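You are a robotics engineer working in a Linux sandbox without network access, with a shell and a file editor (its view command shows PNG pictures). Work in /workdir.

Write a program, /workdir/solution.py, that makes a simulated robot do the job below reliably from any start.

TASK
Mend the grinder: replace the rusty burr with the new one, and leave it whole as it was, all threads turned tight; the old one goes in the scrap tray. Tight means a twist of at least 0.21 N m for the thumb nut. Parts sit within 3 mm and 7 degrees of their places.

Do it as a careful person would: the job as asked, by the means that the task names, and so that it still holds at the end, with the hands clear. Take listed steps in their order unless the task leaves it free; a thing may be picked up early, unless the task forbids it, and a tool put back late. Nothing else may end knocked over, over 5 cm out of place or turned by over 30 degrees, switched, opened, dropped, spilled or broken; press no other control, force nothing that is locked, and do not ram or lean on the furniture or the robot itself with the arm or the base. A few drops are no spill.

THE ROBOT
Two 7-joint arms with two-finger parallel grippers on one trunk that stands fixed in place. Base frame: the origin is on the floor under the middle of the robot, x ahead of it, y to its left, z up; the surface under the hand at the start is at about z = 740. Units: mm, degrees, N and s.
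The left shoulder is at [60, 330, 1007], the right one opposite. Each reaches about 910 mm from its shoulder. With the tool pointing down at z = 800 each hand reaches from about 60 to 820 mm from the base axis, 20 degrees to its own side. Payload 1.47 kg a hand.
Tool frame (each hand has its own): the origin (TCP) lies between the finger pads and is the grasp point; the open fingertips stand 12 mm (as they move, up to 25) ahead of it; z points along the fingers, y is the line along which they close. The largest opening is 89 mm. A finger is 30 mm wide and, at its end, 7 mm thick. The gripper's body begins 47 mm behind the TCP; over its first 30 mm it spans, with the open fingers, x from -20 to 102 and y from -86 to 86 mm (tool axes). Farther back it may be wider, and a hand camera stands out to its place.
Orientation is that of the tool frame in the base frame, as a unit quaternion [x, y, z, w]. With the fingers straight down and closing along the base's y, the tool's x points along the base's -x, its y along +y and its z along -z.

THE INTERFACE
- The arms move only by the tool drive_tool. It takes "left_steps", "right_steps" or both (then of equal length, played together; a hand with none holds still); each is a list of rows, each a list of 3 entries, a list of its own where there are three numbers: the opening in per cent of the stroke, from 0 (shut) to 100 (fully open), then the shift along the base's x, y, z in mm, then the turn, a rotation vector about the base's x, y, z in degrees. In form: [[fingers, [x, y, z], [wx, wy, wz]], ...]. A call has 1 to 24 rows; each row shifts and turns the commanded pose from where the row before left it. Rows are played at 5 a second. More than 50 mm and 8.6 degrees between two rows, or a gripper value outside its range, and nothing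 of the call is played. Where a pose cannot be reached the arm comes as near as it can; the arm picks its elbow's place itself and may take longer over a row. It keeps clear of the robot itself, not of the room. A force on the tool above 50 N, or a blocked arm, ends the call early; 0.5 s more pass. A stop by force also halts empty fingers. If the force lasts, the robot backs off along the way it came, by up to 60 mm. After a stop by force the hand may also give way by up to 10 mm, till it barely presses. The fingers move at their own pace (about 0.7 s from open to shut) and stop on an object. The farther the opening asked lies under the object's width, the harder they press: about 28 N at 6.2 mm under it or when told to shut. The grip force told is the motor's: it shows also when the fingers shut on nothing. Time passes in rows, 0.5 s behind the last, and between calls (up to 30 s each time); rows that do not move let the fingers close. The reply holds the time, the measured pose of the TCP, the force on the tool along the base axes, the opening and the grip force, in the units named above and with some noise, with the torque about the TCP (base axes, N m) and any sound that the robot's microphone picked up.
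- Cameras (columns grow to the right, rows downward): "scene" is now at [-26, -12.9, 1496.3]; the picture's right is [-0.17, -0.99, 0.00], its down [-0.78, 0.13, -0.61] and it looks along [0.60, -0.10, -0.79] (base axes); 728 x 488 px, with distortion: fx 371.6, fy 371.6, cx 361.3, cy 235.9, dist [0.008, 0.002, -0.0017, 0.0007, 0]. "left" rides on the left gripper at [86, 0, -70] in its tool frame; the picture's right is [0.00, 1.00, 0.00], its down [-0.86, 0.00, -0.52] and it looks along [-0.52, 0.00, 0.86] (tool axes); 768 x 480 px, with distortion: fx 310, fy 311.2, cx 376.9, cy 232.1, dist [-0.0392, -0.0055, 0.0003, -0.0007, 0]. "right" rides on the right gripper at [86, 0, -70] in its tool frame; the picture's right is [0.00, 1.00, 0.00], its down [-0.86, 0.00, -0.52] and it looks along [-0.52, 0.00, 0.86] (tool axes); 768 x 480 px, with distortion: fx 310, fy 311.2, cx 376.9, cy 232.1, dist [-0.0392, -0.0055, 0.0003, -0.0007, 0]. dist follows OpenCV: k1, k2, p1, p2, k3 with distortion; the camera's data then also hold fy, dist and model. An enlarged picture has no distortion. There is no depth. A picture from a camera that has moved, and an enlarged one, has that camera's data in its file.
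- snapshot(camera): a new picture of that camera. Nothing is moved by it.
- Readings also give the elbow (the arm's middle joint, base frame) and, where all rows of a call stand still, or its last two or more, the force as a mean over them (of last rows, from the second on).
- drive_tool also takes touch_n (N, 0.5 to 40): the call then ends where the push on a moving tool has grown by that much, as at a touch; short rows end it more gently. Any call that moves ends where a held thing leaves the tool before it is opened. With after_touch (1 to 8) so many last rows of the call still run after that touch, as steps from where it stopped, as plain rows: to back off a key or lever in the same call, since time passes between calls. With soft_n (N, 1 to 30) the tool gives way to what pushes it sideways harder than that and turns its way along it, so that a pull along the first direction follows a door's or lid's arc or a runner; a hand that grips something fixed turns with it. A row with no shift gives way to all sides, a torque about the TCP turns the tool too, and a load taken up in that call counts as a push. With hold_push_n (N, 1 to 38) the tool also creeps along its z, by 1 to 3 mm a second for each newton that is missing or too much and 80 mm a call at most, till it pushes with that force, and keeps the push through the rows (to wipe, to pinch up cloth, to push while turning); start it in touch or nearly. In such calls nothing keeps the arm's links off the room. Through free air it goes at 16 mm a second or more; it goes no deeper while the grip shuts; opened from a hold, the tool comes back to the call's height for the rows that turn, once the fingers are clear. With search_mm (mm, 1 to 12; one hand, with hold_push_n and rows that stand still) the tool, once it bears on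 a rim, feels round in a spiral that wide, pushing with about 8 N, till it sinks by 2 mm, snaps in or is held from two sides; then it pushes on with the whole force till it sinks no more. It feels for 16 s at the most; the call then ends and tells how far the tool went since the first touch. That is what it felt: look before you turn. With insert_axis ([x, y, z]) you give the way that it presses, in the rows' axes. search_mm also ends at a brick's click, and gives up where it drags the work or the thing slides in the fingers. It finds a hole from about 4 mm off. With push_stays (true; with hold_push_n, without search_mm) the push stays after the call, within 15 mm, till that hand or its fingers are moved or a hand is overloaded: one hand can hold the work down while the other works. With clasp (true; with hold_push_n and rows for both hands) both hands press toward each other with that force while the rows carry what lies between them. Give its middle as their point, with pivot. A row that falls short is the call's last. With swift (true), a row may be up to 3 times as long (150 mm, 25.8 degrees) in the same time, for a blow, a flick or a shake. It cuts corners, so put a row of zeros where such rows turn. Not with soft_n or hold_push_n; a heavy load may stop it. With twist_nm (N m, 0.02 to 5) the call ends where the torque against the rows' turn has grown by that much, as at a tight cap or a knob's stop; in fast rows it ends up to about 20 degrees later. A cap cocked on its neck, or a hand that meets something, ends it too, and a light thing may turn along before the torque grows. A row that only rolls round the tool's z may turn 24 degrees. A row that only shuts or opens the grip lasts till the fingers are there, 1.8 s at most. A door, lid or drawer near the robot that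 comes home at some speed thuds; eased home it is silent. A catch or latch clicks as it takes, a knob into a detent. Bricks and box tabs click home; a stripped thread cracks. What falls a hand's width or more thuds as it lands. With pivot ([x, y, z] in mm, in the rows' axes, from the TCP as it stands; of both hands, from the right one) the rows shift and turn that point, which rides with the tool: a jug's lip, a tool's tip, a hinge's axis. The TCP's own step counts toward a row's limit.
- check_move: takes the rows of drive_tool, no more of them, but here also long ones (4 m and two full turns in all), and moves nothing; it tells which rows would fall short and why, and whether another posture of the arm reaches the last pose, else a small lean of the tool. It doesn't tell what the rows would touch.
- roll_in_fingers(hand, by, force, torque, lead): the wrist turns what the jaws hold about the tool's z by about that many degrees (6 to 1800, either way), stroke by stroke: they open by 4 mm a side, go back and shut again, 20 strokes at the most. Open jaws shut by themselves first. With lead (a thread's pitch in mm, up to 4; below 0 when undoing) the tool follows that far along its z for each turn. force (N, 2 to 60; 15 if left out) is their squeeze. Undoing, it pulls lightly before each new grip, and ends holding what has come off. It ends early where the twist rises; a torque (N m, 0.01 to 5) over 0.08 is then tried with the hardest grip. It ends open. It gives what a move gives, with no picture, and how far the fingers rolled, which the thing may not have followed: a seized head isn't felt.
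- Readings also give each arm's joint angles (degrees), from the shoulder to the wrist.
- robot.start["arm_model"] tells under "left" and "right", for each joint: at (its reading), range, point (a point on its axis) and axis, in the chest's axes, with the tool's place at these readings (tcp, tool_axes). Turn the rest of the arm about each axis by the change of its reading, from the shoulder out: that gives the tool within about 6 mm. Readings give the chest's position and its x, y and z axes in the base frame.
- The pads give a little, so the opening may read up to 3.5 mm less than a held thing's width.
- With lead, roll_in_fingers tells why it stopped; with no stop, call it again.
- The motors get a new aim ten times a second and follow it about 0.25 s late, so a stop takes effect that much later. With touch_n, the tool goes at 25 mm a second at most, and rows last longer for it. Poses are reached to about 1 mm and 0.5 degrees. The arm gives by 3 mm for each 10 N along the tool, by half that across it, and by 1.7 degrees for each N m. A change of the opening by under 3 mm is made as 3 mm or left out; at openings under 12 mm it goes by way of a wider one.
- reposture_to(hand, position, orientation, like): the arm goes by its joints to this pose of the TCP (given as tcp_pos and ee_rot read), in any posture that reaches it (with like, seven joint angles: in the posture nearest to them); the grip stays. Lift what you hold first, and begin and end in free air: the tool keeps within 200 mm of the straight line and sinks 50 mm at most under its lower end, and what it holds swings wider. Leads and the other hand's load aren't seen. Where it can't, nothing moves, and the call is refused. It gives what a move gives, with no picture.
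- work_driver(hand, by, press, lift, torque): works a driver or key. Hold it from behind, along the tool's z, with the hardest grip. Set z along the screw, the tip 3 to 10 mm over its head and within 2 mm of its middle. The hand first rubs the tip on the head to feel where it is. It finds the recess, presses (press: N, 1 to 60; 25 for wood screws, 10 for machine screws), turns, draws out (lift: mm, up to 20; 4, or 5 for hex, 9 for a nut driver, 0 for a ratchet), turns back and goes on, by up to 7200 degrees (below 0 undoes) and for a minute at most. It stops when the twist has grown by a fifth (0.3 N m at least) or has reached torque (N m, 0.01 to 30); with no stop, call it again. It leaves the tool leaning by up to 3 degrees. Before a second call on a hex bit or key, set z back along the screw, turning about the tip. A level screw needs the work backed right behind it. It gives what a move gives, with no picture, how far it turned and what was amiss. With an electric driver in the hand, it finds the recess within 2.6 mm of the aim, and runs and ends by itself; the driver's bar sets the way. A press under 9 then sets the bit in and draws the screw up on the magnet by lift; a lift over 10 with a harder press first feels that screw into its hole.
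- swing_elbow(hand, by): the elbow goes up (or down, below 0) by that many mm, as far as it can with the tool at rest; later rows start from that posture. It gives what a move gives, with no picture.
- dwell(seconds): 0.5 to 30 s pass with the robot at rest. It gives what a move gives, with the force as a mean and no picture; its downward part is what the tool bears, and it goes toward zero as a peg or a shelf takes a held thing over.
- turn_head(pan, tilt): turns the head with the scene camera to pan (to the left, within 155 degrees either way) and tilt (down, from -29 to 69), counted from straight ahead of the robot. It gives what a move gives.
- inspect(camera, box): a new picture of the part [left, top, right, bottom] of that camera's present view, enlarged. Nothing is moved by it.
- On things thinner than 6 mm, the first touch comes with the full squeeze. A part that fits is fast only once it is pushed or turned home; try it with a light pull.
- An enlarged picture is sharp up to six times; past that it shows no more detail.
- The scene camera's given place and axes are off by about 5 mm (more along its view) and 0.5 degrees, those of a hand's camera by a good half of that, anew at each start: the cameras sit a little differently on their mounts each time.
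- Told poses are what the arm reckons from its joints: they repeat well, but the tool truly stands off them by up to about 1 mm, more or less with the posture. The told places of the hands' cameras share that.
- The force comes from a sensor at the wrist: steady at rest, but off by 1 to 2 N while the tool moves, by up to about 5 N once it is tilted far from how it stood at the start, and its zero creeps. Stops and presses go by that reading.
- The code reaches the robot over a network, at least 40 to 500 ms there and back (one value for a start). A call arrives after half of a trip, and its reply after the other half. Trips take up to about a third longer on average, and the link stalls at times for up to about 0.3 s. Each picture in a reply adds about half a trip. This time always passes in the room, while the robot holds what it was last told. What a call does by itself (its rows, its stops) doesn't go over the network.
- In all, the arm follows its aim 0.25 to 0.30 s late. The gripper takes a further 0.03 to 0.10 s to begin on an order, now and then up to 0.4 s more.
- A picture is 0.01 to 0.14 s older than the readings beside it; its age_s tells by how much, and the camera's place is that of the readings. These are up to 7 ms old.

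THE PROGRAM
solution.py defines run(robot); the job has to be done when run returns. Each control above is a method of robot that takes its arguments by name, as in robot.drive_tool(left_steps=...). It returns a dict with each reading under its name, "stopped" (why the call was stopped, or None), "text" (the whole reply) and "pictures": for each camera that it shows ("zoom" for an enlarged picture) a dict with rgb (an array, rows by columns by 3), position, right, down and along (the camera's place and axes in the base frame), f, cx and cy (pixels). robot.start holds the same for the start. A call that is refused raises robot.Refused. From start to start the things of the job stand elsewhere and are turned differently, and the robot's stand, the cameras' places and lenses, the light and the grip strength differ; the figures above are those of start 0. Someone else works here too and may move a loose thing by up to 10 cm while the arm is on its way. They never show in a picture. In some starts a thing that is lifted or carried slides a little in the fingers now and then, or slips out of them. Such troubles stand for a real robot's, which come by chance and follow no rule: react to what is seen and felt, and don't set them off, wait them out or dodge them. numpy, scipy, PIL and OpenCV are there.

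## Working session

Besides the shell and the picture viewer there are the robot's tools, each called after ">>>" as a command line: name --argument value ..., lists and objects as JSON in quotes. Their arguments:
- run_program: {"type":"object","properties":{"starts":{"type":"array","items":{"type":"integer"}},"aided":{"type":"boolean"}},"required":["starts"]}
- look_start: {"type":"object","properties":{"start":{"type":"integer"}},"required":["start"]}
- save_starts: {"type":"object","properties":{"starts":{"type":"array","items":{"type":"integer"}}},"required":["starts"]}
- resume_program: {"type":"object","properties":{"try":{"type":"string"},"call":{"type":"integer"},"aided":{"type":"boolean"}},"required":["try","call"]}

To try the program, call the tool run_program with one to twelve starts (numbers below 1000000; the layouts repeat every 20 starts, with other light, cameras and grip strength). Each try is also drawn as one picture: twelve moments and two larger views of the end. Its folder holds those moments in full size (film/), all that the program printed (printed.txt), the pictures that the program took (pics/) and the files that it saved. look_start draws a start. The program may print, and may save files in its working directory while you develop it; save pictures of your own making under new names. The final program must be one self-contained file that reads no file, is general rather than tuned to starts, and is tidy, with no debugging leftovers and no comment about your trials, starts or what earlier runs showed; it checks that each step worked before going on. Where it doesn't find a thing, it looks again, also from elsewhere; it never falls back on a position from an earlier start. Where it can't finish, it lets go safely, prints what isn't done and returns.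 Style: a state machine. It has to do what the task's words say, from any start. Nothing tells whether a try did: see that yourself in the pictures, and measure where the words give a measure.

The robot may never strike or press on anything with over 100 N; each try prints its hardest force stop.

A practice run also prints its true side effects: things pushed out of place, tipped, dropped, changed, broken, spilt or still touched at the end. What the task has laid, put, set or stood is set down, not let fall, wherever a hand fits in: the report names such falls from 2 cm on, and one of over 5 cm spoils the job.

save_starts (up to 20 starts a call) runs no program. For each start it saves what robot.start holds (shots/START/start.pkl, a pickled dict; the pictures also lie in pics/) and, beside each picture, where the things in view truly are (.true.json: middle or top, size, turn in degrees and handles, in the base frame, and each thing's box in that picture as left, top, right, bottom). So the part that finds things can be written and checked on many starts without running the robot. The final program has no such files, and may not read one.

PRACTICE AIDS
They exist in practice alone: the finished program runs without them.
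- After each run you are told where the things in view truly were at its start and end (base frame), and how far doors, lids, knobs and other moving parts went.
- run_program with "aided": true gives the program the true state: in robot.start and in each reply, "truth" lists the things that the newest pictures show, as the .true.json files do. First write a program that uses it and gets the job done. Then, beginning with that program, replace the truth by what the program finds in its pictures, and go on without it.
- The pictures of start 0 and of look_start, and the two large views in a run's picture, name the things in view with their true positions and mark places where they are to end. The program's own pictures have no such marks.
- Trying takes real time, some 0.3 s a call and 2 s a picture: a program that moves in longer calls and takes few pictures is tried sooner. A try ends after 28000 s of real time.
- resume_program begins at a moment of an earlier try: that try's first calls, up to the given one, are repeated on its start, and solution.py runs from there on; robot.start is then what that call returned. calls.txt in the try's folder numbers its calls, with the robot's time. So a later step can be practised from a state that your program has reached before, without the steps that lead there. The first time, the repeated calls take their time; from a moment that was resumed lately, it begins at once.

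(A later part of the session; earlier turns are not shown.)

```bash
cd /workdir && cat src/d_arm.py src/e_plan.py src/f_world.py
```

```text
# ----------------------------------------------------------------------------- the robot

class Slipped(Exception):
    """The part has left the fingers."""


class Blocked(Exception):
    """An arm didn't get where it was sent."""


class Camera:
    """Takes enlarged pictures of places in the room."""

    def __init__(self, robot, name, mount, carrier=Pose):
        picture = robot.start["pictures"][name]
        self.robot, self.name, self.mount, self.carrier = robot, name, mount, carrier
        self.full = View(picture, mount)
        self.from_carrier = self.full.told @ carrier()

    def look(self, points, margin, screens):
        """A view that holds the points with a margin in mm round them."""
        self.full.told = self.from_carrier @ self.carrier().inverse()
        size = np.array(self.full.rgb.shape[1::-1])
        pixels = self.full.project(points).clip(0, size)
        span = np.ptp(pixels, axis=0) + 2 * margin * self.full.scale(np.mean(points, axis=0))
        half = size / 2 * np.clip((span / size).max(), 1 / 6, 1)
        middle = np.clip((pixels.min(0) + pixels.max(0)) / 2, half, size - half)
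        box = np.round(np.r_[middle - half, middle + half]).astype(int).tolist()
        return View(self.robot.inspect(camera=self.name, box=box)["pictures"]["zoom"], self.mount, screens)


class Arm:
    """One arm with its gripper and camera. Readings are shared between the arms."""

    def __init__(self, robot, readings, name, side):
        self.robot, self.readings, self.name, self.side = robot, readings, name, side
        self.shoulder = np.add(robot.start["arm_model"][name]["point"][1], readings["chest position"])
        self.rest = Pose((330, 400 * side, 1100), attitude(60 * side))
        self.aim, self.opening, self.loaded = self.pose, FULL_GAP, False
        self.camera = Camera(robot, name, Mount(3.5, 0.35), lambda: self.pose)

    def read(self, what):
        return np.array(self.readings[f"{self.name}_{what}"], float)

    @property
    def pose(self):
        return Pose(self.read("tcp_pos"), Rotation.from_quat(self.read("ee_rot")).as_matrix())

    @property
    def gap(self):
        return float(self.read("finger_gap"))

    @property
    def twisted(self):
        """Whether the elbow has crept so far round that the shoulder's joints may run out."""
        joints = self.read("joint angles")
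        return abs(joints[0]) > 120 or abs(joints[2]) > 65

    def spin(self, R):
        """The tool's turn about the vertical, within the wrist's range round its middle."""
        q = Rotation.from_matrix(R @ DOWN.T).as_quat()
        return wrap(np.degrees(2 * np.arctan2(q[..., 2], q[..., 3])) - 135 * self.side) + 135 * self.side

    def between(self, start, goal, least=2):
        """Poses from start to goal that turn the way round that the wrist can go."""
        spins = [self.spin(pose.R) for pose in (start, goal)]
        leans = [rotvec(pose.R @ attitude(spin).T) for pose, spin in zip((start, goal), spins)]
        way = np.linalg.norm(goal.t - start.t) + 2 * abs(spins[1] - spins[0]) + 3 * np.linalg.norm(leans[1] - leans[0])
        ends = [np.r_[pose.t, lean, spin] for pose, lean, spin in zip((start, goal), leans, spins)]
        return [Pose(v[:3], turn(v[3:6], 1) @ attitude(v[6])) for v in np.linspace(*ends, int(way / 8) + least)]

    def rows(self, poses, step, degrees):
        """The path through poses in even rows of at most step mm and so many degrees."""
        t, R = np.array([pose.t for pose in poses]), Rotation.from_matrix([pose.R for pose in poses])
        effort = np.maximum(np.linalg.norm(np.diff(t, axis=0), axis=1) / step,
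                            np.degrees((R[1:] * R[:-1].inv()).magnitude()) / degrees)
        clock = np.r_[0, np.cumsum(effort + 1e-6)]
        ticks = np.linspace(0, clock[-1], max(int(np.ceil(clock[-1] - 0.01)), 1) + 1)
        t, R = np.array([np.interp(ticks, clock, column) for column in t.T]).T, Slerp(clock, R)(ticks)
        turns = (R[1:] * R[:-1].inv()).as_rotvec(degrees=True)
        percent = min(100.0, 100 * self.opening / FULL_GAP)
        return [[percent, shift.tolist(), w.tolist()] for shift, w in zip(np.diff(t, axis=0), turns)]

    def reaches(self, poses):
        """Whether the arm could go through these poses from where it is."""
        path = [p for a, b in zip([self.aim] + poses, poses) for p in self.between(a, b)]
        for step in (40, 80, 160, 320):
            rows = self.rows(path, step, min(step / 2, 90))
            if len(rows) <= 24:
                break
        try:
            return "fall short" not in self.robot.check_move(**{f"{self.name}_steps": rows})["text"]
        except self.robot.Refused:
            return False

    def play(self, rows, **guards):
        """Plays rows; gives the reason why they were stopped, if they were."""
        stop = None
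        while rows and not stop:
            reply = self.robot.drive_tool(**{f"{self.name}_steps": rows[:24]}, **guards)
            self.readings.update(reply)
            rows, stop = rows[24:], reply["stopped"]
            if self.loaded and (self.gap < 12 or "left the tool" in (stop or "")):
                self.aim, self.loaded = self.pose, False
                raise Slipped
        return stop

    def follow(self, poses, step=35.0, degrees=8.0, **guards):
        """Goes through the poses; tells whether one of the guards ended the move early."""
        stop = self.play(self.rows([self.aim] + poses, step, degrees), **guards)
        astray = not self.pose.near(poses[-1], 2.5, 2) and np.linalg.norm(self.read("ft_force")) < 3
        self.aim = self.pose if stop or astray else poses[-1]
        if (stop and not guards) or not (stop or self.pose.near(poses[-1], 15, 8)):
            raise Blocked(f"the {self.name} arm was held up: {stop or 'out of reach'}")
        return bool(stop)

    def glide(self, goal, step=35.0, degrees=8.0, **guards):
        return self.follow(self.between(self.aim, goal)[1:], step, degrees, **guards)

    def rise(self, by, step=20.0, **guards):
        return self.glide(self.aim.shifted(by * Z), step, **guards)

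    def settle(self, goal):
        """Goes to a pose near by and trims away what the arm misses it by."""
        self.glide(goal, 10, 4)
        for _ in range(2):
            if self.pose.near(goal, 0.8, 0.7):
                return
            self.aim = self.between(self.pose, goal, 4)[1]
            self.glide(goal, 0.5, 0.5)

    def untwist(self):
        """Goes by its joints to its place of rest, with the elbow over the line from shoulder to wrist."""
        self.readings.update(self.robot.reposture_to(
            hand=self.name, position=self.rest.t.tolist(), like=[0, -45, 0, 125, 0, 90, -120],
            orientation=Rotation.from_matrix(self.rest.R).as_quat().tolist()))
        self.aim = self.pose

    def relax(self):
        """Takes the push off what the tool bears on."""
        self.glide(Pose(at_height(self.aim.t, self.pose.t[2]), self.aim.R), 3)

    def feel_for_hole(self, push):
        """Feels round with what bears on a rim until it sinks in, and pushes it home."""
        self.play(self.rows([self.aim] * 2, 1, 1), hold_push_n=push, search_mm=3, insert_axis=[0, 0, -1])
        self.aim = self.pose

    def open(self, gap):
        self.loaded = False
        self.opening = gap
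        self.follow([self.aim])

    def grip(self, grasp):
        """Shuts the fingers; tells whether they hold something of the grasp's width."""
        self.open(0.0)
        self.loaded = -grasp.give < self.gap - grasp.width < 5
        return self.loaded
# ----------------------------------------------------------------------------- planning

class Terrain:
    """The heights of all that stands on the table, widened by a margin."""

    CELL = 2.0

    def __init__(self, level, things, margin):
        self.level = level
        self.grid = np.full(np.ceil(np.ptp(ROOM, axis=0) / self.CELL).astype(int), level, np.float32)
        for shape, pose in things:
            points = pose(shape.surface)
            np.maximum.at(self.grid, self.cells(points), points[:, 2].astype(np.float32))
        self.grid = cv2.dilate(self.grid, disc(round(margin / self.CELL)))

    def cells(self, points):
        index = np.round((points[..., :2] - ROOM[0]) / self.CELL).astype(int)
        return tuple(np.moveaxis(index.clip(0, np.array(self.grid.shape) - 1), -1, 0))

    def room(self, points):
        """How far the points could sink before one of them touches."""
        return (points[..., 2] - self.grid[self.cells(points)]).min(-1)


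def route(arm, goal, cloud, terrain, clearance, low):
    """Poses from over the tool to over the goal that keep a cloud of points clear of the terrain.

    A low route goes no higher than it has to, so that what slips has little way to fall.
    """
    poses = arm.between(arm.aim, goal)
    heights = np.array([pose.t[2] - terrain.room(pose(cloud)) + clearance for pose in poses])
    if not low:
        heights = np.maximum(heights, [pose.t[2] for pose in poses])
    way = 8.0 * np.arange(len(poses))
    heights = (heights - 1.5 * np.abs(way - way[:, None])).max(1)
    return [Pose(at_height(pose.t, z), pose.R) for pose, z in zip(poses, heights)]


def shortfall(t, R, level):
    """How much higher tool poses would have to be for the hand to clear a level."""
    return np.maximum(level + 1.6 - t[:, 2] - (R[:, 2] @ HAND_CORNERS.T).min(1), 0)


def strain(arm, t, R):
    """How awkward tool poses are for an arm; infinite where they are out of the question."""
    along = R[:, :, 2]
    lean = np.degrees(np.arccos(np.clip(-along[:, 2], -1, 1)))
    spin = arm.spin(R) * arm.side
    wrist = t - WRIST_BACK * along - arm.shoulder
    reach = np.hypot((wrist * along).sum(1), np.linalg.norm(np.cross(wrist, along), axis=1) - WRIST_ASIDE)
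    cost = ((lean / 35) ** 2 + ((spin - 70) / 150) ** 2 + (np.maximum(np.abs(spin - 135) - 120, 0) / 20) ** 2
            + reach / 400 + (np.maximum(reach - 565, 0) / 40) ** 2 + (np.maximum(260 - reach, 0) / 50) ** 2)
    return np.where((lean < 72) & (reach < ARM_LENGTH), cost, np.inf)


def fingers_fit(part, pose, grasp):
    """Whether the fingers can come down round the part and close on its site alone."""
    points = grasp.tool.inverse()(part.shape.surface)
    up = (pose @ grasp.tool).R[2]
    coming = np.vstack([points - height * up for height in range(0, 70, 7)])
    return not (hand_shape(grasp.width + 5).holds(points, 1.0) or hand_shape(grasp.width + SLACK).holds(coming, 2.5))


def hand_room(terrain, tool, width):
    """The room under the hand at a grasp, with the fingers shut or open."""
    return min(terrain.room(tool(hand_cloud(gap))) for gap in (width, width + SLACK))


Plan = namedtuple("Plan", "arm grasp goal")
HOVER, HEADROOM = 50, 105  # how high over a grasp the hand comes in, and how high it lifts at the shaft


def plans(source, goals, arms, grasps, level):
    """Ways to take a part from source to one of the (pose, cost) goals, the easiest first.

    Without a source the part is in the hand already. Where the fingers would meet the table
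    first, the goal is raised by up to a few millimetres.
    """
    t, R = np.array([g.tool.t for g in grasps]), np.array([g.tool.R for g in grasps])
    options = [np.zeros((0, 5))]
    for a, arm in enumerate(arms):
        taking = np.array([g.cost for g in grasps])
        if source:
            taking += strain(arm, source(t), source.R @ R)
            taking[shortfall(source(t), source.R @ R, level) > 0] = np.inf
        usable = np.flatnonzero(np.isfinite(taking))
        if not len(usable):
            continue
        before = arm.spin(source.R @ R[usable] if source else arm.aim.R)
        for g, (goal, extra) in enumerate(goals):
            there = goal(t[usable]), goal.R @ R[usable]
            lift = shortfall(*there, level)
            cost = taking[usable] + strain(arm, *there) + np.abs(arm.spin(there[1]) - before) / 200 + lift + extra
            options.append(np.column_stack(np.broadcast_arrays(cost, lift, a, g, usable))[np.isfinite(cost) & (lift < 6)])
    options = np.vstack(options)
    for _, lift, a, g, k in options[np.argsort(options[:, 0])]:
        yield Plan(arms[int(a)], grasps[int(k)], goals[int(g)][0].shifted(lift * Z))


def first_feasible(candidates, part, source, terrain, reaches):
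    """The first of the plans for which the hand has room and the arm has reach."""
    can_take, refused = {}, []

    def in_reach(arm, tools):
        if any(arm is other and tools[-1].near(tool, 30, 20) for other, tool in refused):
            return False
        lifts = [HEADROOM if tool.t[2] > terrain.level + HEADROOM else HOVER for tool in tools]
        if reaches(arm, [tool.shifted(height * Z) for tool, lift in zip(tools, lifts) for height in (lift, 0, lift)]):
            return True
        refused.append((arm, tools[-1]))
        return False

    for arm, grasp, goal in candidates:
        taken = [source @ grasp.tool] if source else []
        if source and id(grasp) not in can_take:
            can_take[id(grasp)] = hand_room(terrain, taken[0], grasp.width) > 1.5 and fingers_fit(part, source, grasp)
        if source and not can_take[id(grasp)]:
            continue
        if hand_room(terrain, goal @ grasp.tool, grasp.width) < (1 if source else -2):
            continue
        if (not source or in_reach(arm, taken)) and in_reach(arm, taken + [goal @ grasp.tool]):
            return Plan(arm, grasp, goal)
        if len(refused) > 40:
            break
    return None
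# ----------------------------------------------------------------------------- the workbench

class Failed(Exception):
    """The job can't be finished."""


class Bench:
    """What is known of the table and of the things on it."""

    def __init__(self):
        self.level, self.outline = TABLE, None
        self.nut, self.crank, self.rusty, self.new = self.parts = make_parts()
        self.grinder = Thing("grinder", HOUSING, 90)
        self.tray = Thing("scrap tray", tray_shape(), 180, paint=is_red)
        self.leaflet = Thing("leaflet", leaflet_shape(), 360, paint=is_grey)
        self.crank_yaw = 0.0

    def standing(self, without=None):
        """(shape, pose) of everything whose place is known."""
        things = (self.grinder, self.tray, self.leaflet, *self.parts)
        return [(thing.shape, thing.pose) for thing in things if thing.pose and thing is not without]

    def terrain(self, margin, without=None):
        return Terrain(self.level, self.standing(without), margin)

    def on_axis(self, height):
        return self.grinder.pose.t + height * Z

    def on_shaft(self, part):
        x, y, z = part.pose.t - self.grinder.pose.t
        return part.pose.tilt < 12 and np.hypot(x, y) < 4 and part.seat - 12 < z < STUD_TOP

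    def seated(self, part):
        if not (part.pose and self.on_shaft(part)):
            return False
        turned = 0 if part is self.nut else abs(wrap(part.pose.yaw - self.crank_yaw, part.period))
        return abs(part.pose.t[2] - self.on_axis(part.seat)[2]) < 3 and part.pose.tilt < 6 and turned < 7

    def on_table(self, part):
        return bool(part.pose) and part.bottom < self.level + TRAY_FLOOR + 5

    def in_tray(self, part):
        return self.on_table(part) and np.all(np.abs(self.tray.pose.inverse()(part.middle)[:2]) < TRAY_INSIDE - 10)

    def may_lie(self, part, pose):
        """Whether a pose is over the table and clear of the other things."""
        points = pose(part.shape.sparse)
        sunk = self.terrain(0, without=part).room(points[:, None]) < -4
        return sunk.mean() < 0.2 and cv2.pointPolygonTest(self.outline, points.mean(0)[:2], False) > 0

    def seats(self, part):
        """The (pose, cost) goals in which the part sits on the shaft."""
        return [(upright(self.on_axis(part.seat), self.crank_yaw + yaw), 0) for yaw in range(0, 360, part.period)]

    def tray_places(self, part):
        middle = self.tray.pose.t + TRAY_FLOOR * Z
        return [(part.laid(turn(Z, yaw) @ rest, middle), 0.2 * rank)
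                for rank, rest in enumerate(part.rests) for yaw in range(0, 360, 30)]

    def table_places(self, part, arms, count=4):
        """Goals on free spots near the grinder that both arms reach; the more upright the better."""
        terrain = self.terrain(4, without=part)
        free = cv2.distanceTransform((terrain.grid < self.level + 1).astype(np.uint8), cv2.DIST_L2, 5) * terrain.CELL
        spots = np.array(list(product(*(np.arange(low, high, 20.0) for low, high in ROOM.T))))
        edge = np.array([cv2.pointPolygonTest(self.outline, tuple(spot), True) for spot in spots])
        reach = np.max([np.linalg.norm(spots - arm.shoulder[:2], axis=1) for arm in arms], axis=0)
        offset = spots - self.grinder.pose.t[:2]
        crowding = np.maximum(part.shape.radius + 70 - free[terrain.cells(spots)], 0) + np.maximum(130 - edge, 0)
        cost = np.linalg.norm(offset, axis=1) + 4 * np.maximum(reach - 660, 0) + 6 * crowding
        goals = []
        for _ in range(count):
            spot, least = at_height(spots[cost.argmin()], self.level), cost.min()
            cost[np.linalg.norm(spots - spot[:2], axis=1) < 90] = np.inf
            goals += [(part.laid(turn(Z, self.crank_yaw + yaw) @ rest, spot), least / 100 + Pose(R=rest).tilt / 4)
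                      for rest in part.rests for yaw in range(0, 360, 30)]
        return goals
```

```bash
cd /workdir && sed -n 1,330p src/g_job.py
```

```text
# ----------------------------------------------------------------------------- the job

TIGHT, TWIST = 0.21, 0.31  # N m: what the thumb nut needs, and what it is given
STROKE = 240  # degrees of one turn of the wrist at the nut


class Job:
    """The state machine. Each state is a method that returns the next one."""

    def __init__(self, robot):
        self.robot, self.bench = robot, Bench()
        readings = dict(robot.start)
        self.arms = [Arm(robot, readings, "left", 1), Arm(robot, readings, "right", -1)]
        self.head = Camera(robot, "scene", Mount(5, 0.5))
        self.part = self.errand = self.plan = self.hold = None
        self.tight, self.nut_stuck, self.idle_twist, self.moves = True, False, 0.0, 0

    def run(self):
        state, mishaps = self.survey, 0
        while state:
            try:
                state = state()
            except Slipped:
                print(f"The {self.part.name} slipped out of the fingers.")
                state = self.recover
            except (Blocked, self.robot.Refused) as trouble:
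                print(f"Trouble: {trouble}")
                mishaps += 1
                state = self.back_off if mishaps < 6 else self.give_up
            except Failed as reason:
                print(f"Giving up: {reason}.")
                state = self.give_up

    # ------------------------------------------------------------------ states: getting ready

    def survey(self):
        """Finds the grinder, the leaflet and the tray with the head's camera."""
        bench = self.bench
        for arm in self.arms:
            arm.glide(arm.rest)
            arm.untwist()
        view = self.head.look(polygon(400, bench.level, 12) + at_height(WORKPLACE, 0) + 50 * X, 0, [])
        bench.outline = Chart(self.head.look(ROOM_CORNERS, 0, []), bench.level).table_outline()
        for thing in (bench.grinder, bench.leaflet):
            thing.pose = self.sweep(thing, view)
            view.screens = bench.standing()
        self.sight_tray(view)
        if not bench.grinder.pose:
            raise Failed("the grinder was not found")
        return self.calibrate

    def calibrate(self):
        """Each hand's camera circles the grinder, which pins down both the grinder and the camera."""
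        bench = self.bench
        rough = bench.grinder.pose
        for arm in sorted(self.arms, key=lambda arm: -apart(arm.shoulder, rough.t)):
            self.use(arm)
            views = self.circle_grinder()
            if not bench.crank.pose:
                self.read_stack(views)
                self.refine_camera(views, rise=8)
                self.feel_height()
            self.refine_camera(views, rise=0.1)
        shift = bench.grinder.pose.t - rough.t
        self.head.mount.correction = Pose(-self.head.full.told.R @ shift)
        for thing in (bench.leaflet, bench.tray):
            thing.pose = thing.pose and thing.pose.shifted(shift)
        return self.choose

    def choose(self):
        """Picks the next step from where the parts are."""
        bench = self.bench
        nut, crank, rusty, new = bench.parts
        if not (bench.tray.pose or any(self.sight_tray(view) for view in self.outlooks())):
            raise Failed("the scrap tray was not found")
        if not bench.in_tray(rusty):
            todo = [(part, "table") for part in (nut, crank) if not bench.on_table(part)] + [(rusty, "tray")]
        else:
            todo = [(part, "shaft") for part in (new, crank) if not bench.seated(part)]
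            todo += [] if bench.seated(nut) and self.tight else [(nut, "table" if self.nut_stuck else "shaft")]
        if not todo:
            return self.finish
        lost = [part for part in bench.parts if not part.pose]
        self.part, self.errand = (lost[0], None) if lost else todo[0]
        self.moves += 1
        if self.moves > 60:
            raise Failed("too many tries")
        return self.find if lost else self.take

    def find(self):
        """Looks for a part whose place isn't known: from here, from the head, then from all round."""
        part, bench = self.part, self.bench
        for anyhow in (False, True):
            tried = []
            for view in self.outlooks():
                for place in Chart(view, bench.level).strays(part.paint, bench.outline, 0.1 if anyhow else 0.3):
                    if all(apart(place, other) > 25 for other in tried):
                        tried.append(place)
                        if self.examine(at_height(place, bench.level), anyhow):
                            return self.choose
            if self.search_hopper() or self.examine(bench.tray.pose.t + TRAY_FLOOR * Z, anyhow):
                return self.choose
        raise Failed(f"the {part.name} was not found")

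    # ------------------------------------------------------------------ states: moving a part

    def take(self):
        """Comes down on the part, looking again on the way, and grips it."""
        part, bench = self.part, self.bench
        screwing = part is bench.nut and bench.on_shaft(part)
        self.plan = self.plan_for(self.errand, self.arms, part.grasps, self.source())
        arm, grasp = self.arm, self.plan.grasp
        self.travel((self.source() @ grasp.tool).shifted(HOVER * Z), grasp.width + SLACK)
        for height in (HOVER, 0):
            before = self.source()
            bumped = height == 0 and arm.glide((before @ grasp.tool), 5, 2, touch_n=6)
            seen = self.confirm()
            if bumped or not seen or not self.source().near(before, 6 if height else 3, 10):
                arm.rise(60 - height)
                return self.choose
            tool = (self.source() @ grasp.tool).shifted(height * Z)
            if not arm.pose.near(tool, 1.2, 1.2):
                arm.glide(tool, 3, 3)
        if screwing:
            return self.screw if self.errand == "shaft" else self.unscrew
        return self.lift if self.clasp() else self.recover

    def unscrew(self):
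        """Turns the nut back stroke by stroke until a light pull lifts it off."""
        self.tight = self.nut_stuck = False
        for _ in range(24):
            if not self.regrip_nut(+1):
                return self.recover
            self.turn_nut(STROKE, 22)
            if not self.arm.rise(10, 1.2, touch_n=6):
                self.part.pose = self.arm.pose @ self.hold
                return self.lift
        raise Failed("the thumb nut doesn't come off")

    def lift(self):
        """Lifts the part straight up until it is free."""
        bench, arm = self.bench, self.arm
        free = bench.on_axis(STUD_TOP + 12)[2] if bench.on_shaft(self.part) else self.part.bottom + 30
        by = free - self.part.bottom
        if arm.rise(max(by, 1), 5, touch_n=18):
            arm.relax()
            self.let_go()
            return self.check
        return self.carry

    def carry(self):
        """Takes the held part to over its goal."""
        arm, bench = self.arm, self.bench
        if not self.measure_hold():
            self.hold, self.errand = self.hold.shifted(20 * Z), "table"
        held = self.plan.grasp._replace(tool=self.hold.inverse())
        self.plan = self.plan_for(self.errand, [arm], [held], None)
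        goal = self.plan.goal
        mounting = apart(goal.t, bench.on_axis(0)) < 1
        hover = STUD_TOP + 12 - self.part.seat if mounting else 30
        self.travel((goal @ held.tool).shifted(hover * Z))
        if mounting:
            return self.mount
        if self.errand == "tray" and apart(goal(self.part.shape.middle), bench.tray.pose.t) < 5 and self.tray_moved():
            return self.carry
        return self.set_down

    def set_down(self):
        """Lowers the part until it stands on the table or in the tray."""
        arm, tool = self.arm, self.plan.goal @ self.hold.inverse()
        if not arm.glide(tool.shifted(8 * Z), 5, touch_n=5):
            arm.glide(tool.shifted(-30 * Z), 1.6, touch_n=2.5)
        arm.relax()
        self.let_go()
        return self.check

    def mount(self):
        """Lines the held part up with the shaft and lets it down until it sits."""
        arm, part, bench = self.arm, self.part, self.bench
        above = (STUD_TOP + 5 - part.seat) * Z
        pace, push, enough = (1.6, 4, 11) if part is bench.nut else (3, 10, 2.5)
        for twist in (0, 0, 3, -3):
            if not self.measure_hold(with_hopper=True):
                break
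            seat = upright(bench.on_axis(part.seat), self.plan.goal.yaw + twist)
            tool = seat @ self.hold.inverse()
            if tool.tilt < 168:
                break
            arm.settle(tool.shifted(above))
            arm.glide(tool.shifted(-3 * Z), pace, touch_n=push)
            if arm.pose.t[2] - tool.t[2] > enough:
                arm.feel_for_hole(push)
            arm.relax()
            part.pose = arm.pose @ self.hold
            if arm.pose.t[2] - tool.t[2] < enough:
                if part is bench.nut:
                    self.move_grinder(at_height(part.pose.t, bench.level))
                    return self.screw
                self.let_go()
                return self.check
            arm.glide(at_level(arm.aim, tool.t[2] + above[2] + 7), 5, touch_n=25)
        self.errand = "table"
        return self.carry

    def screw(self):
        """Turns the nut on stroke by stroke until it meets the crank."""
        for _ in range(20):
            if not self.regrip_nut(-1):
                return self.recover
            if self.turn_nut(-STROKE, 12, twist_nm=0.1):
                return self.tighten
        self.nut_stuck = True
        self.let_go()
        return self.check

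    def tighten(self):
        """Turns the nut on in small steps until the twist is felt to be enough."""
        arm = self.arm
        if not self.regrip_nut(-1):
            return self.recover
        twists = [0.0, 0.0, 0.0]
        while len(twists) < 40 and np.mean(twists[-3:]) < TWIST:
            arm.glide(Pose(arm.aim.t, turn(Z, -2.5) @ arm.aim.R), degrees=1.3)
            twists.append(arm.read("torque")[2] - self.idle_twist)
        self.tight = np.mean(twists[-3:]) > TIGHT + 0.04
        self.let_go()
        if self.confirm():
            self.nut_stuck = not self.bench.seated(self.part)
        return self.choose

    def check(self):
        """Looks at where the part has come to rest."""
        self.confirm()
        return self.choose

    # ------------------------------------------------------------------ states: trouble and the end

    def recover(self):
        """After a slip or an empty grip: waits for the part to lie still, and backs away to look."""
        arm, part, bench = self.arm, self.part, self.bench
        at_grinder = apart(arm.pose.t, bench.on_axis(0)) < HOPPER_RIM + 30
        part.pose = None
        arm.open(60)
        self.robot.dwell(seconds=3)
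        arm.glide(at_level(arm.aim, max(arm.aim.t[2], bench.level + 200)), 20)
        if at_grinder:
            self.search_hopper()
        return self.choose

    def back_off(self):
        """After an arm was held up: gets clear, and goes on with what it holds."""
        if self.arm.loaded:
            self.errand = "table"
            return self.lift
        with suppress(Blocked):
            self.arm.rise(100)
        with suppress(Blocked):
            self.travel(self.arm.rest)
        self.arm.untwist()
        return self.choose if self.bench.crank.pose or self.moves else self.survey

    def give_up(self):
        """Puts down what is held, if that can be done, and withdraws."""
        try:
            if self.arm.loaded:
                self.arm.glide(at_level(self.arm.aim, self.bench.level), 3, touch_n=3)
                self.let_go()
            self.travel(self.arm.rest)
        except (Slipped, Blocked, self.robot.Refused):
            print("The arm could not withdraw.")
        self.report()

    def finish(self):
        self.travel(self.arm.rest)
        self.report()

    def report(self):
        bench = self.bench
        steps = {"the rusty burr in the scrap tray": bench.tray.pose and bench.in_tray(bench.rusty),
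                 "the new burr on the shaft": bench.seated(bench.new),
                 "the crank on the shaft": bench.seated(bench.crank),
                 "the thumb nut on and tight": bench.seated(bench.nut) and self.tight}
        undone = [step for step, done in steps.items() if not done]
        print("Not done: " + ", ".join(undone) + "." if undone else "The grinder is mended.")

    # ------------------------------------------------------------------ moving

    def use(self, arm):
        """Changes hands; the idle one waits out of the way."""
        if arm is not self.arm or (arm.twisted and not arm.loaded):
            self.withdraw()
            self.arm = arm

    def withdraw(self):
        self.travel(self.arm.rest)
        self.arm.untwist()

    def travel(self, goal, gap=None):
        """Moves the working hand to a pose, up and over whatever is in the way."""
        arm, bench = self.arm, self.bench
        if arm.pose.near(goal, 2, 2):
            return
        if arm.loaded:
            cloud = np.vstack([hand_cloud(round(arm.gap)), self.hold(self.part.shape.surface)])
            terrain, over, step = bench.terrain(16, without=self.part), 30, 22
        else:
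            arm.opening = gap or 60
            cloud, terrain, over, step = hand_cloud(60), bench.terrain(24), 70, 35
        terrain.grid = np.maximum(terrain.grid, bench.level + over - 12)
        path = route(arm, goal, cloud, terrain, 12, low=arm.loaded)
        if path[0].t[2] > arm.aim.t[2] + 8:
            arm.glide(path[0], step)
        arm.follow(path[1:], step)
        if path[-1].t[2] > goal.t[2] + 0.5:
            arm.glide(goal, 12)

    def source(self):
        """The pose by which to take the part; on the shaft that is true to the shaft."""
        part, bench = self.part, self.bench
        if part is not bench.nut and bench.seated(part):
            return upright(bench.on_axis(part.seat), part.pose.yaw)
        if bench.on_shaft(part):
            return upright(at_height(bench.on_axis(0), part.pose.t[2]), part.pose.yaw)
        return part.pose

    def plan_for(self, errand, arms, grasps, source):
        """A plan for the errand, or else for a place on the table from which it can be done."""
        part, bench = self.part, self.bench
        terrain = bench.terrain(2, without=part)
```

```bash
cd /workdir && sed -n 331,620p src/g_job.py
```

```text
        square = [grasp for grasp in grasps if grasp.square]
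        if source and bench.on_shaft(part):
            grasps = square
        places = bench.table_places(part, self.arms)
        choices = [(bench.seats(part), square)] if errand == "shaft" and square else []
        choices += [(bench.tray_places(part), grasps)] if errand == "tray" else []
        choices += [(places, grasps)] + ([(places, list(rough_grasps(part)))] if source else [])
        for goals, ways in choices:
            plan = first_feasible(plans(source, goals, arms, ways, bench.level), part, source, terrain, self.reaches)
            if plan:
                return plan
        raise Failed(f"there is no way to move the {part.name}")

    def reaches(self, arm, poses):
        """Whether an arm could go through the poses, once the other one is out of its way."""
        self.use(arm)
        return arm.reaches(poses)

    def clasp(self):
        """Grips the part and notes how it lies in the hand."""
        if not self.arm.grip(self.plan.grasp):
            return False
        self.hold = self.arm.pose.inverse() @ self.part.pose
        return True

    def let_go(self):
        arm = self.arm
        self.part.pose = arm.pose @ self.hold
        arm.open(arm.gap + SLACK)
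        arm.rise(50)

    def regrip_nut(self, way):
        """Lets go of the nut, winds the wrist back for a stroke that way (+1 undoes) and grips again."""
        arm, nut, bench = self.arm, self.part, self.bench
        width = self.plan.grasp.width
        arm.open(width + SLACK)
        nut.pose = self.source()
        spin = 135 * arm.side - way * STROKE / 2
        spin += wrap(nut.pose.yaw + 15 - spin, 30)
        tool = Pose(nut.pose.t + (3.5 + fingertip(width)) * Z, attitude(spin))
        rolled = Pose(tool.t, attitude(arm.spin(arm.aim.R)))
        if not arm.aim.near(rolled, 0.5, 0.5):
            arm.glide(rolled, 3, 3)
        arm.glide(tool, degrees=22)
        self.idle_twist = arm.read("torque")[2]
        return self.clasp()

    def turn_nut(self, by, pace, **guards):
        """One stroke that follows the thread; tells whether a guard ended it early."""
        arm, nut = self.arm, self.part
        spin = arm.spin(arm.aim.R)
        stopped = arm.glide(Pose(arm.aim.t + PITCH * by / 360 * Z, attitude(spin + by)), degrees=pace, **guards)
        turned = arm.spin(arm.aim.R) - spin
        height = max(nut.pose.t[2] + PITCH * turned / 360, self.bench.on_axis(nut.seat)[2])
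        nut.pose = upright(at_height(nut.pose.t, height), nut.pose.yaw + turned)
        return stopped

    def feel_height(self):
        """Touches the top of the nut with shut fingers, which tells the height of the table."""
        arm, bench = self.arm, self.bench
        top = Pose(bench.on_axis(STUD_TOP + fingertip(0)), arm.aim.R)
        arm.open(0)
        arm.glide(top.shifted(22 * Z), 15)
        if not arm.glide(top.shifted(-12 * Z), 1.5, touch_n=3):
            raise Failed("the top of the grinder was not felt")
        rise = arm.pose.t[2] - top.t[2]
        arm.rise(30)
        for thing in (bench.grinder, *bench.parts):
            thing.pose = thing.pose and thing.pose.shifted(rise * Z)
        bench.level = bench.grinder.pose.t[2]
        arm.camera.mount.correction = arm.camera.mount.correction.shifted(-rise * arm.camera.full.told.R[:, 2])

    # ------------------------------------------------------------------ looking

    def look(self, points, margin, without=None):
        """A picture by the working hand's camera; its own fingers are among the screens."""
        arm = self.arm
        fingers = (hand_shape(max(round(arm.gap) - 1, 0)), arm.pose)
        return arm.camera.look(points, margin, self.bench.standing(without) + [fingers])

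    def sweep(self, thing, view):
        """The pose of a big upright thing anywhere on the table, if it is in the view."""
        bench = self.bench
        cell = 1.2 * thing.shape.spacing
        half = 40 if thing is bench.leaflet else thing.period / 2
        yaws = np.arange(-half, half, np.degrees(3.5 * cell / thing.shape.radius))
        places = [np.array([x, y, bench.level]) for x, y in product(*(np.arange(*span, 36 * cell) for span in ROOM.T))]
        guesses = [[thing.laid(turn(Z, yaw), place) for yaw in yaws] for place in places
                   if view.inside(view.project(place)) and cv2.pointPolygonTest(bench.outline, place[:2], False) > 0]
        pose, score = match(thing, guesses, [view], 24 * cell, cell, spread_of(20, 2, 0.3, 8), keep=5)
        return upright(at_height(pose.t, bench.level), pose.yaw) if score > thing.sure else None

    def circle_grinder(self):
        """Views of the grinder from three sides, with the hand's camera brought into line by them."""
        bench, arm = self.bench, self.arm
        for first in (15, 40, 65):
            views = []
            for spin, height in ((0, 250), (180, 250), (90, 225)):
                self.travel(Pose(bench.on_axis(height), attitude((first + spin) * arm.side)))
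                views.append(self.look(bench.grinder.pose(polygon(85, 140, 12)), 15))
                views[-1].screens = views[-1].screens[-1:]
            pose, score = calibrate_mount(views, bench.grinder.pose)
            if score > 0.55:
                self.move_grinder(at_height(pose.t, bench.level))
                return views
        raise Failed("the grinder isn't where it was seen")

    def read_stack(self, views):
        """Finds how the crank and the nut are turned; the shaft and the burr go with the crank."""
        bench = self.bench
        for part in (bench.crank, bench.nut):
            guesses = [[upright(bench.on_axis(part.seat), yaw) for yaw in range(0, part.period, 3)]]
            pose, score = match(part, guesses, views, 1.5, 1.2, spread_of(1, 1, 0.3, 3))
            if score < 0.25:
                raise Failed(f"the {part.name} was not seen on the grinder")
            part.pose = upright(bench.on_axis(part.seat), pose.yaw)
        bench.crank_yaw = bench.crank.pose.yaw
        bench.rusty.pose = upright(bench.on_axis(bench.rusty.seat), bench.crank_yaw)

    def refine_camera(self, views, rise):
        """Fits the camera's mount and the whole grinder to the views together."""
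        bench, whole = self.bench, Shape(1.5)
        origin = Pose(bench.grinder.pose.t)
        whole.add(HOPPER, Pose())
        for part in (bench.rusty, bench.crank, bench.nut):
            whole.add(part.shape, origin.inverse() @ part.pose)
        pose, _ = fit(whole, origin, views, spread_of(3, rise, 0.01, 1), (2, 1.5, 1, 0.8, 0.6, 0.5, 0.4, 0.4),
                      self.arm.camera.mount)
        self.move_grinder(pose.t)

    def move_grinder(self, to):
        """Corrects the grinder's place, and with it the places of the parts on its shaft."""
        bench = self.bench
        shift = to - bench.grinder.pose.t
        for thing in [part for part in bench.parts if part.pose and bench.on_shaft(part)] + [bench.grinder]:
            thing.pose = thing.pose.shifted(shift)

    def sight_hopper(self, view):
        """Trims the grinder's place to what this arm's camera sees from here."""
        grinder = self.bench.grinder.pose
        self.move_grinder(grinder.t + hopper_offset(view, grinder))

    def sight_tray(self, view):
        """Takes the tray's place from a view; tells whether it shows there."""
        bench = self.bench
        pose = Chart(view, bench.level + 16).patch(bench.tray.paint, TRAY_INSIDE + 3)
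        bench.tray.pose = pose and at_level(pose, bench.level)
        return bool(pose)

    def confirm(self):
        """Looks at the part where it should be; updates its pose, or forgets it if it isn't there."""
        part, bench = self.part, self.bench
        points = part.pose(part.shape.sparse)
        if bench.on_shaft(part):
            view = self.look(np.vstack([points, bench.grinder.pose(HOPPER.points)]), 6, without=part)
            self.sight_hopper(view)
            guesses = [[self.source() @ Pose(dz * Z, turn(Y, sag)) for dz in (0, -2, 2, -4, 4, -7, 7)] for sag in (0, 3)]
            pose, score = match(part, guesses, [view], 0.5, 0.8, spread_of(0.3, 3, 2, 4), keep=4)
        else:
            view = self.look(points, 14, without=part)
            pose, score = match(part, [part.turned((0, -4, 4, -8, 8))], [view], 8, 0.8, spread_of(3, 0.5, 2, 6))
        part.pose = pose if score > part.sure else None
        return score > part.sure

    def measure_hold(self, with_hopper=False):
        """Looks at how the part lies in the fingers; tells whether that could be seen."""
        arm, part, bench = self.arm, self.part, self.bench
        part.pose = arm.pose @ self.hold
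        points = part.pose(part.shape.sparse)
        view = self.look(np.vstack([points, bench.grinder.pose(HOPPER.points)]) if with_hopper else points, 8, part)
        grip, pivot = arm.pose(15 * Z), np.radians(arm.pose.R[:, 1])
        guesses = [pose.nudged(np.r_[0, 0, 0, pitch * pivot], grip)
                   for pose in part.turned((0, -4, 4, -8, 8)) for pitch in (0, -5, 5, -12, 12)]
        pose, score = match(part, [guesses], [view], 4, 0.8, spread_of(3, 3, 5, 5), keep=4)
        if score < part.sure + 0.1:
            guesses = [[part.pose.shifted(slide * arm.pose.axis).nudged(np.r_[0, 0, 0, pitch * pivot], grip)
                        for pitch in range(0, 360, 10)] for slide in (0, 7, 14, 21)]
            wide = self.look([grip], 10 + 2 * part.shape.radius, part)
            slid = match(part, guesses, [wide], 15, 1.3, spread_of(4, 6, 8, 8), keep=8)
            pose, score = slid if slid[1] > score + 0.05 else (pose, score)
        if score > 0.85 * part.sure:
            part.pose, self.hold = pose, arm.pose.inverse() @ pose
        if with_hopper:
            view.screens.append((part.shape, part.pose))
            self.sight_hopper(view)
        return score > 0.85 * part.sure

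    def tray_moved(self):
        """Looks at the tray from over it; tells whether it stands elsewhere than was thought."""
        tray = self.bench.tray
        before = tray.pose
        self.part.pose = self.arm.pose @ self.hold
        if not self.sight_tray(self.look(before(tray.shape.sparse), 100, without=tray)):
            self.errand = "table"
        return not tray.pose or apart(tray.pose.t, before.t) > 10

    def outlooks(self):
        """Wide views of the table, one after the other from ever farther away."""
        bench = self.bench
        if self.arm.pose.distance(self.arm.rest)[0] > 50:
            yield self.look(at_height(self.arm.pose.t, bench.level) + polygon(200, 0, 8), 0)
            self.withdraw()
        yield self.head.look(polygon(400, bench.level, 12) + at_height(WORKPLACE, 0), 0, bench.standing())
        for arm in self.arms:
            for out, spin in ((90, 250), (90, 180), (260, 20), (420, 20)):
                place = bench.on_axis(330) + [-out / 4, out * arm.side, 0]
                if self.reaches(arm, [Pose(place, attitude(spin * arm.side))]):
                    self.travel(Pose(place, attitude(spin * arm.side)))
                    yield self.look(at_height(place, bench.level) + polygon(260, 0, 8), 0)

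    def viewpoints(self, target, height, apart_by=80):
        """Arms and tool poses over a point, those first from which the camera sees most round it."""
        bench, options = self.bench, []
        around = target + polygon(25, 0, 8)
        terrain = bench.terrain(24)
        for arm, spin in product(self.arms, range(15, 270, 20)):
            tool = Pose(target + height * Z, attitude(spin * arm.side))
            lift = max(12 - terrain.room(tool(hand_cloud(60))), 0)
            tool = tool.shifted(lift * Z)
            eye = tool(arm.camera.from_carrier.inverse().t)
            hidden = np.any([shape.hides(pose.inverse()(around), pose.inverse()(eye))
                             for shape, pose in bench.standing()], axis=0).mean()
            cost = strain(arm, tool.t[None], tool.R[None])[0] + 8 * hidden + lift / 60
            options.append((cost + 0.5 * (arm is not self.arm), arm, tool))
        taken = []
        for cost, arm, tool in sorted(options, key=lambda option: option[0]):
            fresh = all(angle_between(tool.R[:, 0], other.R[:, 0]) > apart_by for other in taken)
            if np.isfinite(cost) and fresh and self.reaches(arm, [tool]):
                taken.append(tool)
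                self.travel(tool)
                yield

    def examine(self, place, anyhow):
        """Looks closely at a place for the part; from more sides while it is unclear how it lies.

        With anyhow it may also lean on something.
        """
        part, views, sightings, weights = self.part, [], [], 0
        pose, score = None, 0.0
        for _ in islice(self.viewpoints(place + 15 * Z, 75 + part.shape.radius), 3):
            view = self.look([place + 15 * Z], part.shape.radius + 45)
            found = [match(part, [part.lyings(rest, place)], [view], 15 + 0.7 * part.shape.radius, 1.3,
                           spread_of(4, 0.7, 2, 8)) for rest in part.rests]
            found = [(pose, score if pose and self.bench.may_lie(part, pose) else 0.0) for pose, score in found]
            views.append(view)
            sightings.append(found)
            weights = weights + np.array([evidence(part, pose, score, view) for pose, score in found])
            second, first = np.argsort(weights)[-2:]
            pose, score = best_of(found[first] for found in sightings)
            clear = score > part.sure + 0.1 and weights[first] > 1.5 * weights[second]
            if clear or best_of(found)[1] < (0.1 if anyhow else part.likely):
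                break
        if anyhow and len(views) > 1 and score < part.sure + 0.1:
            pose, score = best_of([(pose, score), self.tumbled(views, place + polygon(15, 0, 3))])
        part.pose = pose if score > part.sure else None
        return bool(part.pose)

    def search_hopper(self):
        """Looks from three sides for the part on the shaft or lying anyhow in the hopper."""
        part, bench = self.part, self.bench
        centre = bench.on_axis(HOPPER_TOP + 15)
        views = [self.look([centre], 60 + part.shape.radius) for _ in islice(self.viewpoints(centre + 45 * Z, 95), 3)]
        for view in views:
            view.told = view.told @ Pose(hopper_offset(view, bench.grinder.pose))
        threaded = [[upright(bench.on_axis(height), bench.crank_yaw + yaw) for height in np.arange(part.seat, STUD_TOP, 3)
                     for yaw in np.arange(0, part.period, np.degrees(3.5 / part.shape.radius))]]
        pose, score = match(part, threaded, views, 1, 1.3, spread_of(1, 3, 3, 5))
        if score < part.sure:
            pose, score = best_of([(pose, score), self.tumbled(views, centre + polygon(34, 0, 6))])
        part.pose = pose if score > part.likely else None
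        return bool(part.pose)

    def tumbled(self, views, places):
        """The best fit of the part, turned any way and lying on whatever is near the places."""
        part, terrain = self.part, self.bench.terrain(2)
        guesses = [[part.laid(R, place) for R in part.tumbles()] for place in places]
        guesses = [[pose.shifted(-terrain.room(pose(part.shape.sparse)) * Z) for pose in group] for group in guesses]
        pose, score = match(part, guesses, views, 20, 2, spread_of(6, 10, 15, 15), keep=5)
        if pose and score < part.sure:
            middle = pose(part.shape.middle)
            guesses = [[Pose(middle + dz * Z - R @ part.shape.middle, R) for R in part.tumbles()] for dz in (0, -8, -16, 8)]
            return best_of([(pose, score), match(part, guesses, views, 9, 1.4, spread_of(6, 10, 15, 15), keep=8)])
        return pose, score


def run(robot):
    Job(robot).run()
```

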